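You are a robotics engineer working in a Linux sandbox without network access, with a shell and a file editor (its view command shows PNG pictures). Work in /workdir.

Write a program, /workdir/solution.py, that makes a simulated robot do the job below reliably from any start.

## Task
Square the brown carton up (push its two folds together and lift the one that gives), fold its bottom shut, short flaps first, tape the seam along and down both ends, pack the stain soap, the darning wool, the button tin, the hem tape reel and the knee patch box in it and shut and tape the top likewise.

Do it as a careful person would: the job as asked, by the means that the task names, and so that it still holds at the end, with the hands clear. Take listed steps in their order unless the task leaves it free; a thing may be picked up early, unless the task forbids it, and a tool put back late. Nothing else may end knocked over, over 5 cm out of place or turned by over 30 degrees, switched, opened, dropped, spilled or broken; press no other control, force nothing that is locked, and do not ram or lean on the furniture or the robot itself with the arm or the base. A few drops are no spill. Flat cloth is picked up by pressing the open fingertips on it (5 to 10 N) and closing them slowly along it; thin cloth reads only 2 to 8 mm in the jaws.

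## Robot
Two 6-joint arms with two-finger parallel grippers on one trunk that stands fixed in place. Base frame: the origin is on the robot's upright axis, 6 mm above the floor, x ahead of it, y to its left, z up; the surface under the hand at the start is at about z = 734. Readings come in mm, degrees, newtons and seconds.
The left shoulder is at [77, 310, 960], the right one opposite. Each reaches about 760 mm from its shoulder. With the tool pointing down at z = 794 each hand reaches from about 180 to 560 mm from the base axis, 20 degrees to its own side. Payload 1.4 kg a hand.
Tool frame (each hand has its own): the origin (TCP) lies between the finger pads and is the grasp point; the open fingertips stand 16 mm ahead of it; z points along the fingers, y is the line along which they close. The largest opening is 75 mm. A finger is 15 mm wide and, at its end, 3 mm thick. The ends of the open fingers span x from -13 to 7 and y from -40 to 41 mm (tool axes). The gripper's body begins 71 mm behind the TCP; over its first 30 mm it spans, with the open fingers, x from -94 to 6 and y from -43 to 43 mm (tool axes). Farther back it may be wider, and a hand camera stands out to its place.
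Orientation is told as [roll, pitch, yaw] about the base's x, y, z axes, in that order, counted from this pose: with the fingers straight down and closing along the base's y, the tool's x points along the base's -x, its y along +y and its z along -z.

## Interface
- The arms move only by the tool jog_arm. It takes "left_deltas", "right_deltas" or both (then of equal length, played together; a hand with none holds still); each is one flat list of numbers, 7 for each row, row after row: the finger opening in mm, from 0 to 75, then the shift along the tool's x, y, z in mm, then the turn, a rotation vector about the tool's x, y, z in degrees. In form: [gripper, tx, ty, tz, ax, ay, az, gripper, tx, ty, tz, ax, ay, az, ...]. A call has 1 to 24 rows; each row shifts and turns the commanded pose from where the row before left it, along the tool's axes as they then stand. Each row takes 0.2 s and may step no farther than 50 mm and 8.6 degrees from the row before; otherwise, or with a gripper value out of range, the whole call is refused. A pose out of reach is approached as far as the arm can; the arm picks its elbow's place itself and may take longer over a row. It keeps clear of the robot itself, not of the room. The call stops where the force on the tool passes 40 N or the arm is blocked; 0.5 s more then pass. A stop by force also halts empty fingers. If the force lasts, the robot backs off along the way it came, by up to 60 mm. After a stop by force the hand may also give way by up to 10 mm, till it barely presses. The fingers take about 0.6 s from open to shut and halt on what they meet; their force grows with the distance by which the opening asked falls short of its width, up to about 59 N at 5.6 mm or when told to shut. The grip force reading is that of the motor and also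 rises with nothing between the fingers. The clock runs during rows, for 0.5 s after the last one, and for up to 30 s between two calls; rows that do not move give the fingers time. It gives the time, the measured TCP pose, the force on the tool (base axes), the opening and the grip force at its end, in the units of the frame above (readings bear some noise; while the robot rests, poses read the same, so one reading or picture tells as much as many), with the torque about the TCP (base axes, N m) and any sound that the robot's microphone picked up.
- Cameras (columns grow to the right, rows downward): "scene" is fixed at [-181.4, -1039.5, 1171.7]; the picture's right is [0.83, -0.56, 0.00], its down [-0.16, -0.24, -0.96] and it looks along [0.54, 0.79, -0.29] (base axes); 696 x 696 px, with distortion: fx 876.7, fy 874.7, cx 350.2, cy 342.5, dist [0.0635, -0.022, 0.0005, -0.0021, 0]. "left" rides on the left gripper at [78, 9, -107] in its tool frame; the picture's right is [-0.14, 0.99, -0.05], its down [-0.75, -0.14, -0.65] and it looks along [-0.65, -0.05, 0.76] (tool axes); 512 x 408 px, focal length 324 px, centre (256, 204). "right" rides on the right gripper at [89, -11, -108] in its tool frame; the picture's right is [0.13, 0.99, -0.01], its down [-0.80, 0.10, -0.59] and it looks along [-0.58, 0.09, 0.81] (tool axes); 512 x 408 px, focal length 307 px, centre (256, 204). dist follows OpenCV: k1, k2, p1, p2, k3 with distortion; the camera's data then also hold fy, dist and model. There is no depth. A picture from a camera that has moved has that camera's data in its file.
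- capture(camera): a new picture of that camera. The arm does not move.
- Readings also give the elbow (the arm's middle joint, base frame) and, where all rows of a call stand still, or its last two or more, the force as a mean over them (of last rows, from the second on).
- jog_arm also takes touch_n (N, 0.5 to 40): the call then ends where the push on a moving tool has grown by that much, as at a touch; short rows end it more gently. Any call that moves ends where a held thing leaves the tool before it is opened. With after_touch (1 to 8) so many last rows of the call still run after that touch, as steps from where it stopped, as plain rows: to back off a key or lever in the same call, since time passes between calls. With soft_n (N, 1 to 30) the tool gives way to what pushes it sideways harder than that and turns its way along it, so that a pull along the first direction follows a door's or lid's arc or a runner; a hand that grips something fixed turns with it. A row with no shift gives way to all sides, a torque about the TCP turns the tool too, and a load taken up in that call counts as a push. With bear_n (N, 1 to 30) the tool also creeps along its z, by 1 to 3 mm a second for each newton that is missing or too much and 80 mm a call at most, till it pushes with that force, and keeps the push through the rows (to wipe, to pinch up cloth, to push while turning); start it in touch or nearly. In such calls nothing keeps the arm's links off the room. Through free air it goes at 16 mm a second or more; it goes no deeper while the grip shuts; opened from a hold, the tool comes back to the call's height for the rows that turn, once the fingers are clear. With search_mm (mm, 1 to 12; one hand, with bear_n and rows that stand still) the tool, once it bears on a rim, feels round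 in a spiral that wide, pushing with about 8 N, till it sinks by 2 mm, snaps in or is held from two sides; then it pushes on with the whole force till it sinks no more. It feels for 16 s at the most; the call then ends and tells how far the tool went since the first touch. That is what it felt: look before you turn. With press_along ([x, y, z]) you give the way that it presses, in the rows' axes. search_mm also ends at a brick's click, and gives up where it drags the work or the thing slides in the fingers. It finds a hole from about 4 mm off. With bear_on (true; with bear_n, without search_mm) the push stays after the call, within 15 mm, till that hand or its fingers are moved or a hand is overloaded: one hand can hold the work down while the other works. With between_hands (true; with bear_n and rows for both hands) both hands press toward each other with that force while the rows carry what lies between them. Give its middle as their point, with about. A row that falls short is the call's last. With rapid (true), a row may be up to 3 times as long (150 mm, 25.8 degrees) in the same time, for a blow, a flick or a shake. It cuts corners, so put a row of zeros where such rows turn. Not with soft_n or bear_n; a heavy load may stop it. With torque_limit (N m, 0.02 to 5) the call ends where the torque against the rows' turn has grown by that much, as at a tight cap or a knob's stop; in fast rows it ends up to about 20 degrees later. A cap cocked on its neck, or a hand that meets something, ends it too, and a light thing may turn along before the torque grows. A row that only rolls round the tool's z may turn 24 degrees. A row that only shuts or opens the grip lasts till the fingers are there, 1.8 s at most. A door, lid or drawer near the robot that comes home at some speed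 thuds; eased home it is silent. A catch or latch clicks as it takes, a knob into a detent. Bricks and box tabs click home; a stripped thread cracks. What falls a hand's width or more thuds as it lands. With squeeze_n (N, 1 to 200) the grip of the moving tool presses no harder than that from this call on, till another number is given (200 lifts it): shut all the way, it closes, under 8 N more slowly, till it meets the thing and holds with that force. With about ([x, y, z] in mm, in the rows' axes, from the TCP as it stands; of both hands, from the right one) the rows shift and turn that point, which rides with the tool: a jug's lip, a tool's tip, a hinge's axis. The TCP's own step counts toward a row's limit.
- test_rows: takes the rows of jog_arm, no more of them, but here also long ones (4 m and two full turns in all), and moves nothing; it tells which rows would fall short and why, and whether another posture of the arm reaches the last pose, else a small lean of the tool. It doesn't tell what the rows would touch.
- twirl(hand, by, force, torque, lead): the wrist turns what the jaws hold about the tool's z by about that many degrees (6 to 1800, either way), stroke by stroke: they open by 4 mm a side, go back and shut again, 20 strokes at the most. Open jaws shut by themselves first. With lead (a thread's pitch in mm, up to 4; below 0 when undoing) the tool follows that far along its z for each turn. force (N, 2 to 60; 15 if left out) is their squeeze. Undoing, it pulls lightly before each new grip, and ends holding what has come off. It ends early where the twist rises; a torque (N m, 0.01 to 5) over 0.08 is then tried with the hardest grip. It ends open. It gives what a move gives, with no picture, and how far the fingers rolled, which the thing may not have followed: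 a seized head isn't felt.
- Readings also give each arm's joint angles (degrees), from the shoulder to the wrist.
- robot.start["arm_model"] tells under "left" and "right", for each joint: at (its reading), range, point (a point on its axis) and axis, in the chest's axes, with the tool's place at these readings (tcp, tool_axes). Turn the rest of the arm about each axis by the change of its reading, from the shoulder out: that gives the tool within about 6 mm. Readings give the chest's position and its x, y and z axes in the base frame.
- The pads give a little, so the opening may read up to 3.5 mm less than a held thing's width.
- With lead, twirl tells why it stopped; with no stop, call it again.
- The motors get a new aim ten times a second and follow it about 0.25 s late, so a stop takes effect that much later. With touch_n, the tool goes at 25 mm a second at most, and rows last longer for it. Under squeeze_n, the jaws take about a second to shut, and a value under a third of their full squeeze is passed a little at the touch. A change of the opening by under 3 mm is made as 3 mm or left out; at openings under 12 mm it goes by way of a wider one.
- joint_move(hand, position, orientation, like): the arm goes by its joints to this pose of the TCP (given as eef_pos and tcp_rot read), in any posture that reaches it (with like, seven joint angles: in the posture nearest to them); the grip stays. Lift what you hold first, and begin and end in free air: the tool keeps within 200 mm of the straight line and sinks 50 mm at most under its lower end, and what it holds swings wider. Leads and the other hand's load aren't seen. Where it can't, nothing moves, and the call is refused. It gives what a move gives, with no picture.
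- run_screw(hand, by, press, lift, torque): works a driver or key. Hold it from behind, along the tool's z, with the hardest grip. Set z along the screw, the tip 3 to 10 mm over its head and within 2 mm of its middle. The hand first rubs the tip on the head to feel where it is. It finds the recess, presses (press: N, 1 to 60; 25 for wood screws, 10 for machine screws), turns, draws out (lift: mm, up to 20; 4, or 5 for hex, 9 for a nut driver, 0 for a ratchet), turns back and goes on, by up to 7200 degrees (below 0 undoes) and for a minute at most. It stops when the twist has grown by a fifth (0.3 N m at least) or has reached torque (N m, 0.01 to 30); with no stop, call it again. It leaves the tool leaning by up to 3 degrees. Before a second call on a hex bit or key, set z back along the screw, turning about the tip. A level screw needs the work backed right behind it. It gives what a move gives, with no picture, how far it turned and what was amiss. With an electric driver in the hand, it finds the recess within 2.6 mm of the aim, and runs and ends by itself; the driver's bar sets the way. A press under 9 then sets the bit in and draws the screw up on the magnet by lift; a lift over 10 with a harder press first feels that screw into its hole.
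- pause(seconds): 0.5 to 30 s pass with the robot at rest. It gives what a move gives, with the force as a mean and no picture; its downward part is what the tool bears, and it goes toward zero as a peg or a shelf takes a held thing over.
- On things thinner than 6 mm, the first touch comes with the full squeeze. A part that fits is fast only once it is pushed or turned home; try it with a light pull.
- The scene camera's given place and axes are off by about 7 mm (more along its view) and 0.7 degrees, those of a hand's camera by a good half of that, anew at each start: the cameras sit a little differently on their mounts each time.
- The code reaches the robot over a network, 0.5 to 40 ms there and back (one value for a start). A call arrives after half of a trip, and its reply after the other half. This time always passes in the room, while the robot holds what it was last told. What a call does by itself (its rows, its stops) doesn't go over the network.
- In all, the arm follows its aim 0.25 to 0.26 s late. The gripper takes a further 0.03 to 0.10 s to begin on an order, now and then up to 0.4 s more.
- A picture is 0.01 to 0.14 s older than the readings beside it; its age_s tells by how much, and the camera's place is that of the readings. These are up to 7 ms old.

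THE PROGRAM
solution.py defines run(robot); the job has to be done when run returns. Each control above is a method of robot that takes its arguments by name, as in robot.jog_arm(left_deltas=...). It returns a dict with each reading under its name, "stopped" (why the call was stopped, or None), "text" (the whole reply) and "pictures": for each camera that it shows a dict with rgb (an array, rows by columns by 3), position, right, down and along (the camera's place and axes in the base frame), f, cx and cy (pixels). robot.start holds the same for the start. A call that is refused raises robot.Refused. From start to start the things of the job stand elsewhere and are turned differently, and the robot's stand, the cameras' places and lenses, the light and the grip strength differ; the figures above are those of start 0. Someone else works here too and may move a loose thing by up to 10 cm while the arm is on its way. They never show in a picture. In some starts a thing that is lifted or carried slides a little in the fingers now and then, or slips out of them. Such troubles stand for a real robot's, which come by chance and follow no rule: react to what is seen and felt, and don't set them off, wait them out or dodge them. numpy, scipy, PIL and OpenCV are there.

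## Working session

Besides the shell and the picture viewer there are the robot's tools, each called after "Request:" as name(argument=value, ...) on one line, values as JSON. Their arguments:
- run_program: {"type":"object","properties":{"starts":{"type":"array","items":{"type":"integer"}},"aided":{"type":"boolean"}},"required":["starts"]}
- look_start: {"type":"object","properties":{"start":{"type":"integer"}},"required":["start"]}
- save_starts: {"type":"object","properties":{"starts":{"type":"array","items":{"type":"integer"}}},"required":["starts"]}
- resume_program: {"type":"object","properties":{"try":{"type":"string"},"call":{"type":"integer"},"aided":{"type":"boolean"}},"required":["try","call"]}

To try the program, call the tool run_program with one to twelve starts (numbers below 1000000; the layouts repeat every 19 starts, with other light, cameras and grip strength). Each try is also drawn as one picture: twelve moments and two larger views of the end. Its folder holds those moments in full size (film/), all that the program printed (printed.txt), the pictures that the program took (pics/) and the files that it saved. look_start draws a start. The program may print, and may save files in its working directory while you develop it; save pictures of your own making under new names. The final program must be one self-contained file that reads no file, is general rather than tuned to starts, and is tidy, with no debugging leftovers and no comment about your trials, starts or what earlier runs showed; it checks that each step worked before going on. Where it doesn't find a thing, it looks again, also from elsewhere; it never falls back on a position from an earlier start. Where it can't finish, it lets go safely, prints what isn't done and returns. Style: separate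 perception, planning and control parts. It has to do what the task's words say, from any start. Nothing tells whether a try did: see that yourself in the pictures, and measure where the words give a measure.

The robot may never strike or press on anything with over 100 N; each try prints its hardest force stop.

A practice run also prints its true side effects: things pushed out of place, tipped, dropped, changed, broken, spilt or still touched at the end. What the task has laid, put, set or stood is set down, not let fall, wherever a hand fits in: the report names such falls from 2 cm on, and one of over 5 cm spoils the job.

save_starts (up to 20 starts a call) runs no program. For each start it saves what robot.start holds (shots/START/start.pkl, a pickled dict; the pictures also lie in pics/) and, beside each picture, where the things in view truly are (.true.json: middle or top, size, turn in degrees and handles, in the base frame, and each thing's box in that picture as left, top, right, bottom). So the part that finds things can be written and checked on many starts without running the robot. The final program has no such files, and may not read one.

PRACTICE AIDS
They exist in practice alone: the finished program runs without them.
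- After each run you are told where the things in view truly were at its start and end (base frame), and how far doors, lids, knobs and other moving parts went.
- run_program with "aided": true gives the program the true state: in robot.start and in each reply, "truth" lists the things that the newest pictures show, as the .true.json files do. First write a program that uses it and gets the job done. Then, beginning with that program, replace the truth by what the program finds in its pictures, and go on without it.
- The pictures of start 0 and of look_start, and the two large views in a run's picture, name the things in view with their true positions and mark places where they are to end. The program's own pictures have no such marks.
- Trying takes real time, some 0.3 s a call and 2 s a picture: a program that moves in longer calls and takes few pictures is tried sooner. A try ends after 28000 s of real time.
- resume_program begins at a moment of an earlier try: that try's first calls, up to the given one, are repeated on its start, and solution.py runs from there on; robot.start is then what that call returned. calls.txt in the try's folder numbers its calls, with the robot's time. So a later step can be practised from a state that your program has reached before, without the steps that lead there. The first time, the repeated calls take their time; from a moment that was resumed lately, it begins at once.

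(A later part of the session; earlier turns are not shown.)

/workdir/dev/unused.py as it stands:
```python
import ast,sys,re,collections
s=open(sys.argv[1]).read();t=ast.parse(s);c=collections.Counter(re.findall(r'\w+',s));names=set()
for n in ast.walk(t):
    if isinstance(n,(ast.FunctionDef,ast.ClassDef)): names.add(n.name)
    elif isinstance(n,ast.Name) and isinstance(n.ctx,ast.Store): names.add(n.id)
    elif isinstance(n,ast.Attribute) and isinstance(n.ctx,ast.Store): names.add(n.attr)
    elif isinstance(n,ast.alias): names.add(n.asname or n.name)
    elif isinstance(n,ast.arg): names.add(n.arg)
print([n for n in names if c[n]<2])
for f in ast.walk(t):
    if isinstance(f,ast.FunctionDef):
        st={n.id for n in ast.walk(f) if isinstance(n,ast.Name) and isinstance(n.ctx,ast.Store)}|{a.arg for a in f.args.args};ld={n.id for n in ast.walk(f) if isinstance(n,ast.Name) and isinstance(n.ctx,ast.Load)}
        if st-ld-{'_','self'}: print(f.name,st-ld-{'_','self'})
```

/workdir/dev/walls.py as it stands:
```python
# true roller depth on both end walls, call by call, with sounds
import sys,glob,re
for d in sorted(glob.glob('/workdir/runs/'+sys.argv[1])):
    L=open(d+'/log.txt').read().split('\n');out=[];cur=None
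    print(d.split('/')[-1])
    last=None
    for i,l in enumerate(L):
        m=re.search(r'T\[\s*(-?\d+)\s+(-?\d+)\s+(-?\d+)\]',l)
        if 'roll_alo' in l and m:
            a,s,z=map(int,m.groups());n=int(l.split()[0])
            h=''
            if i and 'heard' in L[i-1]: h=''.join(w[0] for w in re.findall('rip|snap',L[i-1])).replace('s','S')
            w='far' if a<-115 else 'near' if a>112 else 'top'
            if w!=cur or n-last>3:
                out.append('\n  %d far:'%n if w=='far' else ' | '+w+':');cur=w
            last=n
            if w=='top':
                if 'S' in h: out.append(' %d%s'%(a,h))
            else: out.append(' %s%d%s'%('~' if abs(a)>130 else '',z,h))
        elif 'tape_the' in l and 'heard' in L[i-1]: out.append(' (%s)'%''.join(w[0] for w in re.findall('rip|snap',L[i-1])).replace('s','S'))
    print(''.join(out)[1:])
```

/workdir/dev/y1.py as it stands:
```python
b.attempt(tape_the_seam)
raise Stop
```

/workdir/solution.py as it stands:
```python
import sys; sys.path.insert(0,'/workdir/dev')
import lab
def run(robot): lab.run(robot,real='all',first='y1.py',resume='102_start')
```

Request:
resume_program(try="102_start199", call=286, aided=true)

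```text
start 199: the program ran to its end; ended at 769 s after 87 calls; force stops 0; side effects: none; picture: runs/106_start199/film.png
truly, at the start (base frame, mm): brown carton middle [488.0, -166.0, 740.0], turned -89.0 degrees; stain soap middle [585.0, 63.0, 758.0], turned -68.0 degrees; brown carton inside top [444.0, -167.0, 817.0], turned -89.0 degrees; darning wool middle [485.0, 57.0, 764.0], turned 61.0 degrees; button tin middle [385.0, 93.0, 758.0], turned 161.0 degrees; hem tape reel middle [525.0, 137.0, 758.0], turned 171.0 degrees; knee patch box middle [403.0, 161.0, 755.0], turned 139.0 degrees; brown carton front bottom flap middle [399.0, -168.0, 740.0], turned to 0.0 degrees (shut 90.0, open 0.0); brown carton left bottom flap middle [403.0, -133.0, 747.0], turned to 0.0 degrees (shut 90.0, open 0.0); brown carton back bottom flap middle [403.0, -318.0, 749.0], turned to 0.0 degrees (shut 90.0, open 0.0); brown carton left wall middle [488.0, -131.0, 747.0], turned to 2.0 degrees (shut 90.0, open 0.0); brown carton right bottom flap middle [407.0, -353.0, 743.0], turned to -0.0 degrees (shut 90.0, open 0.0); brown carton back wall middle [492.0, -316.0, 749.0], turned to 178.0 degrees (shut 90.0, open 0.0); goods board middle [491.0, 101.0, 741.0], turned -102.0 degrees; brown carton right wall middle [492.0, -351.0, 743.0], turned to 2.0 degrees (shut 90.0, open 0.0); brown carton left top flap middle [572.0, -129.0, 747.0], turned to 0.0 degrees (shut 90.0, open 0.0)
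truly, at the end (base frame, mm): brown carton middle [458.0, -100.0, 865.0], turned 178.0 degrees; stain soap middle [585.0, 63.0, 758.0], turned -68.0 degrees; brown carton inside top [456.0, -177.0, 909.0], turned 178.0 degrees; darning wool middle [485.0, 57.0, 764.0], turned 61.0 degrees; button tin middle [385.0, 93.0, 758.0], turned 161.0 degrees; hem tape reel middle [525.0, 137.0, 758.0], turned 171.0 degrees; knee patch box middle [403.0, 161.0, 755.0], turned 139.0 degrees; brown carton right bottom flap middle [379.0, -176.0, 911.0], turned to 90.3 degrees (shut 90.0, open 0.0); brown carton back bottom flap middle [448.0, -215.0, 915.0], turned to 90.3 degrees (shut 90.0, open 0.0); brown carton right wall middle [341.0, -173.0, 865.0], turned to 87.4 degrees (shut 90.0, open 0.0); brown carton back wall middle [447.0, -253.0, 865.0], turned to 92.6 degrees (shut 90.0, open 0.0); brown carton front bottom flap middle [457.0, -138.0, 915.0], turned to 90.3 degrees (shut 90.0, open 0.0); brown carton left bottom flap middle [526.0, -177.0, 911.0], turned to 91.0 degrees (shut 90.0, open 0.0); brown carton right top flap middle [341.0, -173.0, 780.0], turned to -0.0 degrees (shut 90.0, open 0.0); brown carton back top flap middle [447.0, -252.0, 776.0], turned to 1.6 degrees (shut 90.0, open 0.0); brown carton left wall middle [565.0, -180.0, 865.0], turned to 87.4 degrees (shut 90.0, open 0.0)
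truly, parts that move: brown carton front bottom flap turns from 90 (shut) to 0 (open) degrees: 0 at the start, -3.9 to 90.4 on the way, 90.3 at the end; brown carton left bottom flap turns from 90 (shut) to 0 (open) degrees: 0 at the start, 0 to 151.4 on the way, 91 at the end; brown carton back bottom flap turns from 90 (shut) to 0 (open) degrees: 0 at the start, -14.3 to 90.3 on the way, 90.3 at the end; brown carton left wall turns from 90 (shut) to 0 (open) degrees: 2 at the start, 2 to 135 on the way, 87.4 at the end; brown carton right bottom flap turns from 90 (shut) to 0 (open) degrees: -0 at the start, -0.1 to 149.4 on the way, 90.3 at the end; brown carton back wall turns from 90 (shut) to 0 (open) degrees: 178 at the start, 45 to 178 on the way, 92.6 at the end; brown carton right wall turns from 90 (shut) to 0 (open) degrees: 2 at the start, 2 to 135 on the way, 87.4 at the end; brown carton left top flap turns from 90 (shut) to 0 (open) degrees: 0 at the start, 0 to 0 on the way, -0 at the end
```

```bash
cd /workdir && python3 dev/sides.py '10[3-6]_*'; python3 dev/walls.py '10[3-6]_*' | grep far; grep -h '!!' runs/10[3-6]_*/log.txt; grep -h "^MARK 290" -B3 runs/102_start202/log.txt | cut -c1-100; grep -E "^[0-9]+ (tape_the|roll_alo|hold_the):[0-9]+ C" runs/103_start202/log.txt | sed -E 's/ t0 sq[0-9]+ u\[[^]]*\]//; s/ [RL]\[[^]]*\]//; s/g2[0-9] held\[[^]]*\]//; s/ lean.*//'
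```

```text
202 313 far -8..-8(m-1) top -7..2(m-1) [-5 0 y0] near -1r -1r -1r -1 -1 -1 m -1 -1 -1 -1 0 2 [0 0 y1]
201 309 far -1..0(m-0) top -4..0(m-2) [0 0 y0] near -2 -1r -1 0r 1 -1 m 2 4 4 5 5 2 [0 0 y0]
197 308 far -3..0(m0) top -10..-2(m-1) [-1 0 y0] near 1 1 1r 0r 0 -1 m 3 5 6 4 4 3 [1 0 y0]
199 310 far -1..3(m-1) top -3..2(m-2) [0 0 y0] near 4 4r 4 3r 1 1 m 3 4 4 2 2 1 [0 -1 y0]
  313 far: -42 -42 -41 -41 -42 -30r -17r -15 3 ~26 24 | top: (r) | top: | near: ~-11 -17 -28r -32r -43r -58 -63 -63S ~-57 ~8 | top:
  309 far: ~-53 -57 -56 -56 -31r -31 -21 -14r 5 23 | top: | top: | near: 5 ~-7 ~-13 -18 -20r -30 -42r -52 -53S ~-46 ~14 | top:
  308 far: ~-61 -62 -58 -58 -32r -32 -28 -17r 3 16 | top: | top: | near: ~-2 ~-8 ~-16 -25 -28 -37r -48r -56 -56S ~-53 ~9 | top:
  310 far: ~-49 -47 -45r -43 -26r -26 -17r -5 ~12 27 | top: | top: | near: ~-3 ~-9 ~-15 -17 -22r -34 -41r -52 -53S ~-43 ~13 | top:
288 go:48 L[332 51 1080] m[3 -1 3] F[1 0 0] g75
290 == find_carton C[478 -184 868] y-179 t1 sq87 u[90 54 89 52] (1.4s) 
      true C[483 -182 872] y-179 t0 sq87 u[90 52 90 53]
MARK 290 step sim 603 real 699
MARK 290 tape_the_seam sim 603 real 699
295 hold_the:112 C[483 -182 872] y-179 m[-1 1 -1] F[0 0 -1] g66
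296 hold_the:115 C[483 -182 872] y-179 m[0 3 -10] F[1 -1 -16] g21
316 tape_the:127 C[483 -182 872] y-179 m[-3 2 -8] F[2 0 -20] g21
318 roll_alo:96 C[478 -182 872] y-179 m[0 -4 2] F[-6 1 4]  T[-128 -8 -42]
356 roll_alo:96 C[478 -182 872] y-178 m[9 2 9] F[4 0 3]  T[126 -1 -63]
```

Request:
resume_program(try="102_start201", call=371, aided=true)

```text
start 201: the program ran to its end; ended at 925 s after 91 calls; force stops 0; side effects: none; picture: runs/107_start201/film.png
truly, at the start (base frame, mm): stain soap middle [602.0, 121.0, 765.0], turned 18.0 degrees; brown carton inside top [426.0, -155.0, 824.0], turned -97.0 degrees; darning wool middle [381.0, 121.0, 771.0], turned -23.0 degrees; button tin middle [416.0, 40.0, 765.0], turned 132.0 degrees; hem tape reel middle [458.0, 134.0, 765.0], turned -48.0 degrees; knee patch box middle [514.0, 86.0, 762.0], turned 134.0 degrees; brown carton left bottom flap middle [391.0, -115.0, 754.0], turned to 0.0 degrees (shut 90.0, open 0.0); brown carton front bottom flap middle [382.0, -150.0, 747.0], turned to 0.0 degrees (shut 90.0, open 0.0); brown carton back bottom flap middle [364.0, -298.0, 756.0], turned to 0.0 degrees (shut 90.0, open 0.0); brown carton left wall middle [475.0, -126.0, 754.0], turned to 2.0 degrees (shut 90.0, open 0.0); brown carton right bottom flap middle [363.0, -334.0, 750.0], turned to -0.0 degrees (shut 90.0, open 0.0); brown carton back wall middle [452.0, -309.0, 756.0], turned to 178.0 degrees (shut 90.0, open 0.0); brown carton right wall middle [447.0, -344.0, 750.0], turned to 2.0 degrees (shut 90.0, open 0.0); brown carton left top flap middle [559.0, -136.0, 754.0], turned to 0.0 degrees (shut 90.0, open 0.0); brown carton front top flap middle [559.0, -172.0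, 747.0], turned to 0.0 degrees (shut 90.0, open 0.0); brown carton back top flap middle [540.0, -320.0, 756.0], turned to 0.0 degrees (shut 90.0, open 0.0)
truly, at the end (base frame, mm): brown carton middle [461.0, -127.0, 872.0], turned -175.0 degrees; stain soap middle [602.0, 122.0, 765.0], turned 17.0 degrees; brown carton inside top [467.0, -203.0, 917.0], turned -175.0 degrees; darning wool middle [381.0, 127.0, 771.0], turned -24.0 degrees; hem tape reel middle [459.0, 139.0, 765.0], turned -49.0 degrees; knee patch box middle [514.0, 89.0, 762.0], turned 133.0 degrees; brown carton right bottom flap middle [391.0, -211.0, 918.0], turned to 91.2 degrees (shut 90.0, open 0.0); brown carton back bottom flap middle [464.0, -242.0, 922.0], turned to 90.3 degrees (shut 90.0, open 0.0); brown carton right wall middle [353.0, -213.0, 872.0], turned to 87.5 degrees (shut 90.0, open 0.0); brown carton front bottom flap middle [464.0, -165.0, 922.0], turned to 90.4 degrees (shut 90.0, open 0.0); brown carton back wall middle [467.0, -280.0, 872.0], turned to 92.5 degrees (shut 90.0, open 0.0); brown carton right top flap middle [353.0, -212.0, 787.0], turned to -0.0 degrees (shut 90.0, open 0.0); brown carton back top flap middle [467.0, -280.0, 783.0], turned to 1.2 degrees (shut 90.0, open 0.0); brown carton left wall middle [576.0, -195.0, 872.0], turned to 87.5 degrees (shut 90.0, open 0.0); brown carton front top flap middle [461.0, -127.0, 783.0], turned to 0.5 degrees (shut 90.0, open 0.0); goods board middle [486.0, 111.0, 748.0], turned -71.0 degrees
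truly, parts that move: brown carton left bottom flap turns from 90 (shut) to 0 (open) degrees: 0 at the start, 0 to 92.6 on the way, 92.6 at the end; brown carton front bottom flap turns from 90 (shut) to 0 (open) degrees: 0 at the start, 0 to 90.4 on the way, 90.4 at the end; brown carton back bottom flap turns from 90 (shut) to 0 (open) degrees: 0 at the start, 0 to 90.4 on the way, 90.3 at the end; brown carton left wall turns from 90 (shut) to 0 (open) degrees: 2 at the start, 2 to 87.7 on the way, 87.5 at the end; brown carton right bottom flap turns from 90 (shut) to 0 (open) degrees: -0 at the start, -0 to 91.2 on the way, 91.2 at the end; brown carton back wall turns from 90 (shut) to 0 (open) degrees: 178 at the start, 92.3 to 178 on the way, 92.5 at the end; brown carton right wall turns from 90 (shut) to 0 (open) degrees: 2 at the start, 2 to 87.7 on the way, 87.5 at the end; brown carton left top flap turns from 90 (shut) to 0 (open) degrees: 0 at the start, 0 to 0 on the way, 0 at the end
458 Setback: a move was cut short (stopped in row 4 (right hand): the held thing left the tool; the commanded pose is now the measured one).
```

```bash
cd /workdir && python3 dev/sides.py '107_*'; python3 dev/walls.py '107_*' | grep far; grep -h '!!' runs/107_*/log.txt; dev/use "real='all',until='5step',resume='102_start'"
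```

```text
201 402 far -7..-3(m0) top -9..-3(m-2) [0 0 y0] near -4 -8r -11r -11r -7 -7 m 5 4 1 -1 1 1 [0 0 y0]
  402 far: ~-46 -48 -49r -46 -25r -22 -14r -13 6 32 | top: | top: | near: 13 ~-8 ~-16 -15 -20r -25r -41r -48 -51S ~-48 ~12 59
!! Setback: a move was cut short (stopped in row 4 (right hand): the held thing left the tool; the commanded pose is now the measured one).
```

Request:
resume_program(try="102_start203", call=371, aided=true)

```text
start 203: the program ran to its end; ended at 848 s after 33 calls; force stops 0; side effects: none; picture: runs/108_start203/film.png
truly, at the start (base frame, mm): brown carton middle [501.0, -140.0, 738.0], turned -72.0 degrees; stain soap middle [518.0, 117.0, 756.0], turned 118.0 degrees; brown carton inside top [458.0, -154.0, 814.0], turned -72.0 degrees; darning wool middle [416.0, 173.0, 762.0], turned -49.0 degrees; button tin middle [398.0, 89.0, 755.0], turned 53.0 degrees; hem tape reel middle [505.0, 210.0, 756.0], turned -48.0 degrees; knee patch box middle [599.0, 148.0, 753.0], turned 113.0 degrees; brown carton left bottom flap middle [409.0, -132.0, 744.0], turned to 0.0 degrees (shut 90.0, open 0.0); brown carton front bottom flap middle [416.0, -167.0, 738.0], turned to 0.0 degrees (shut 90.0, open 0.0); brown carton left wall middle [490.0, -107.0, 744.0], turned to 2.0 degrees (shut 90.0, open 0.0); goods board middle [512.0, 144.0, 739.0], turned -86.0 degrees; brown carton back bottom flap middle [462.0, -310.0, 747.0], turned to 0.0 degrees (shut 90.0, open 0.0); brown carton right bottom flap middle [476.0, -342.0, 740.0], turned to -0.0 degrees (shut 90.0, open 0.0); brown carton back wall middle [546.0, -283.0, 747.0], turned to 178.0 degrees (shut 90.0, open 0.0); brown carton left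 top flap middle [571.0, -81.0, 744.0], turned to 0.0 degrees (shut 90.0, open 0.0); brown carton front top flap middle [585.0, -113.0, 738.0], turned to 0.0 degrees (shut 90.0, open 0.0)
truly, at the end (base frame, mm): brown carton middle [454.0, -92.0, 788.0], turned -8.0 degrees; stain soap middle [518.0, 117.0, 756.0], turned 118.0 degrees; darning wool middle [416.0, 173.0, 762.0], turned -49.0 degrees; button tin middle [398.0, 89.0, 755.0], turned 53.0 degrees; knee patch box middle [599.0, 148.0, 753.0], turned 113.0 degrees; brown carton left top flap middle [336.0, -152.0, 873.0], turned to 0.1 degrees (shut 90.0, open 0.0); brown carton back top flap middle [438.0, -245.0, 877.0], turned to 0.4 degrees (shut 90.0, open 0.0); brown carton left wall middle [336.0, -152.0, 788.0], turned to 87.6 degrees (shut 90.0, open 0.0); brown carton back wall middle [438.0, -245.0, 788.0], turned to 92.4 degrees (shut 90.0, open 0.0); brown carton front top flap middle [454.0, -93.0, 877.0], turned to 0.9 degrees (shut 90.0, open 0.0); brown carton left bottom flap middle [374.0, -156.0, 742.0], turned to 90.0 degrees (shut 90.0, open 0.0); brown carton right top flap middle [557.0, -185.0, 873.0], turned to 0.0 degrees (shut 90.0, open 0.0); brown carton back bottom flap middle [444.0, -207.0, 738.0], turned to 90.3 degrees (shut 90.0, open 0.0); brown carton front bottom flap middle [449.0, -130.0, 738.0], turned to 90.3 degrees (shut 90.0, open 0.0); brown carton right wall middle [557.0, -185.0, 788.0], turned to 87.6 degrees (shut 90.0, open 0.0); goods board middle [512.0, 144.0, 739.0], turned -86.0 degrees
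truly, parts that move: brown carton left bottom flap turns from 90 (shut) to 0 (open) degrees: 0 at the start, -1.7 to 152.2 on the way, 90 at the end; brown carton front bottom flap turns from 90 (shut) to 0 (open) degrees: 0 at the start, -2.5 to 90.5 on the way, 90.3 at the end; brown carton left wall turns from 90 (shut) to 0 (open) degrees: 2 at the start, 2 to 135 on the way, 87.6 at the end; brown carton back bottom flap turns from 90 (shut) to 0 (open) degrees: 0 at the start, -14.6 to 90.4 on the way, 90.3 at the end; brown carton right bottom flap turns from 90 (shut) to 0 (open) degrees: -0 at the start, -0.1 to 152.8 on the way, 90 at the end; brown carton back wall turns from 90 (shut) to 0 (open) degrees: 178 at the start, 45 to 178 on the way, 92.4 at the end; brown carton left top flap turns from 90 (shut) to 0 (open) degrees: 0 at the start, 0 to 0.1 on the way, 0.1 at the end; brown carton front top flap turns from 90 (shut) to 0 (open) degrees: 0 at the start, -0.6 to 2.6 on the way, 0.9 at the end
```

```bash
cd /workdir && dev/g 107 201 446 470 | cut -c1-190; grep -c "left the tool" runs/102_start201/log.txt; grep -B1 -A2 "left the tool" runs/10[12]_*/log.txt | grep -E "take:|go:|lay_" | sed -E 's/runs.//; s/.log.txt-/ /; s/ C\[.*u\[[^]]*\]//' | cut -c1-150
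```

```text
446 roll_alo:96 C[464 -204 872] y-175 u[91 90 93 90] R[324 -219 875] m[-2 3 -3] F[-1 1 4] g22 held[-4 5 1] T[142 -5 -48] lean 41 yaw 6 roll -2
447 roll_alo:96 R[337 -228 935] m[-17 11 -2] F[-1 2 4] g22 held[-6 5 1] T[133 4 12] lean 46 yaw 5 roll -0
448 roll_alo:96 R[353 -206 981] m[12 -8 1] F[-1 0 5] g22 held[-6 4 2] T[115 -14 59] lean 40 yaw 5 roll -3
449 back_off:66 L[500 -149 929] m[1 -2 3] F[-1 0 -4] g0
450 back_off:70 L[504 -144 993] m[-4 -4 -1] F[-1 0 0] g0
451 back_off:66 R[269 -189 1141] m[2 -1 -3] F[3 0 4] g22 held[-5 4 2]
452 back_off:70 R[269 -189 1202] m[2 0 -4] F[4 4 4] g22 held[-7 4 1]
453 == find_held [302 -213 1193] y-3 
      true [301 -210 1190] y-1 was [308 -213 1189] y-3
455 go:48 R[396 -589 828] m[0 1 0] F[1 0 5] g22 held[8 2 2]
  # 456 ['stopped in row 4 (right hand): the held thing left the tool; the commanded pose is now the measured one']
458 lay_down:34 R[410 -604 818] m[0 0 0] F[-1 0 1] g0 held[-17 -56 -65]
!! Setback: a move was cut short (stopped in row 4 (right hand): the held thing left the tool; the commanded pose is now the measured one).
459 go:48 R[323 -291 1078] m[4 0 5] F[0 0 0] g73
460 go:48 L[331 30 1093] m[1 0 -1] F[0 0 -1] g75
462 == find_carton C[464 -203 865] y-175 t1 u[90 90 90 90] 
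      true C[464 -204 872] y-175 u[91 90 93 90]
stopped
END 462 cpu 8
0
101_start185 391 go:48 R[398 -436 986] m[0 0 0] F[0 0 0] g0 held[38 248 -254]
101_start185 393 go:48 R[320 -264 1075] m[-1 0 -2] F[-1 0 1] g75
101_start185 394 go:48 L[331 39 1080] m[-2 0 -1] F[-1 0 2] g75
101_start190 616 lay_down:34 L[374 56 786] m[1 0 2] F[0 0 1] g44 held[3 1 4]
101_start190 619 lay_down:36 L[375 56 769] m[0 0 0] F[0 0 -1] g0 held[3 0 -14]
101_start190 621 go:48 R[294 -324 1002] m[0 0 -2] F[1 0 -2] g74
101_start195 544 take:27 R[349 90 752] m[3 7 9] F[-1 0 3] g53 held[3 0 4]
101_start195 547 take:28 R[355 98 805] m[0 0 0] F[0 0 0] g11 held[2 2 -51]
101_start195 549 go:48 R[282 -300 1000] m[1 0 2] F[0 0 -1] g75
101_start195 550 go:48 L[332 20 1021] m[0 0 1] F[0 0 0] g74
101_start195 575 go:48 R[355 102 827] m[0 0 0] F[0 0 0] g16 held[2 -1 -73]
101_start195 577 go:48 R[276 -296 997] m[-1 0 1] F[0 0 0] g75
101_start195 578 go:48 L[320 23 1025] m[1 0 2] F[0 0 1] g74
102_start199 467 go:48 R[369 -8 837] m[0 0 0] F[0 0 0] g0 held[-9 -1 -95]
102_start199 469 go:48 R[284 -301 985] m[1 1 0] F[0 0 1] g75
102_start199 470 go:48 L[315 24 1020] m[-2 -1 2] F[0 0 0] g73
102_start199 529 go:48 L[361 -2 828] m[-1 -1 1] F[0 0 0] g48 held[2 2 -2]
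102_start199 532 lay_down:34 L[361 -1 787] m[0 0 0] F[0 0 -1] g0 held[2 1 -33]
102_start199 533 go:48 R[288 -300 997] m[-1 0 0] F[-1 0 1] g75
102_start199 534 go:48 L[305 23 1033] m[-3 -4 0] F[0 -1 -1] g75
```

```bash
cd /workdir && dev/dryall 19 2>&1 | cut -c1-200; dev/build; awk 'length>120' solution.py | wc -l; python3 dev/unused.py solution.py; wc -l solution.py; cp solution.py old/solution_109.py; rm -rf old/src109; cp -r src old/src109
```

```text
plain OK: 19
0
[]
2694 solution.py
```

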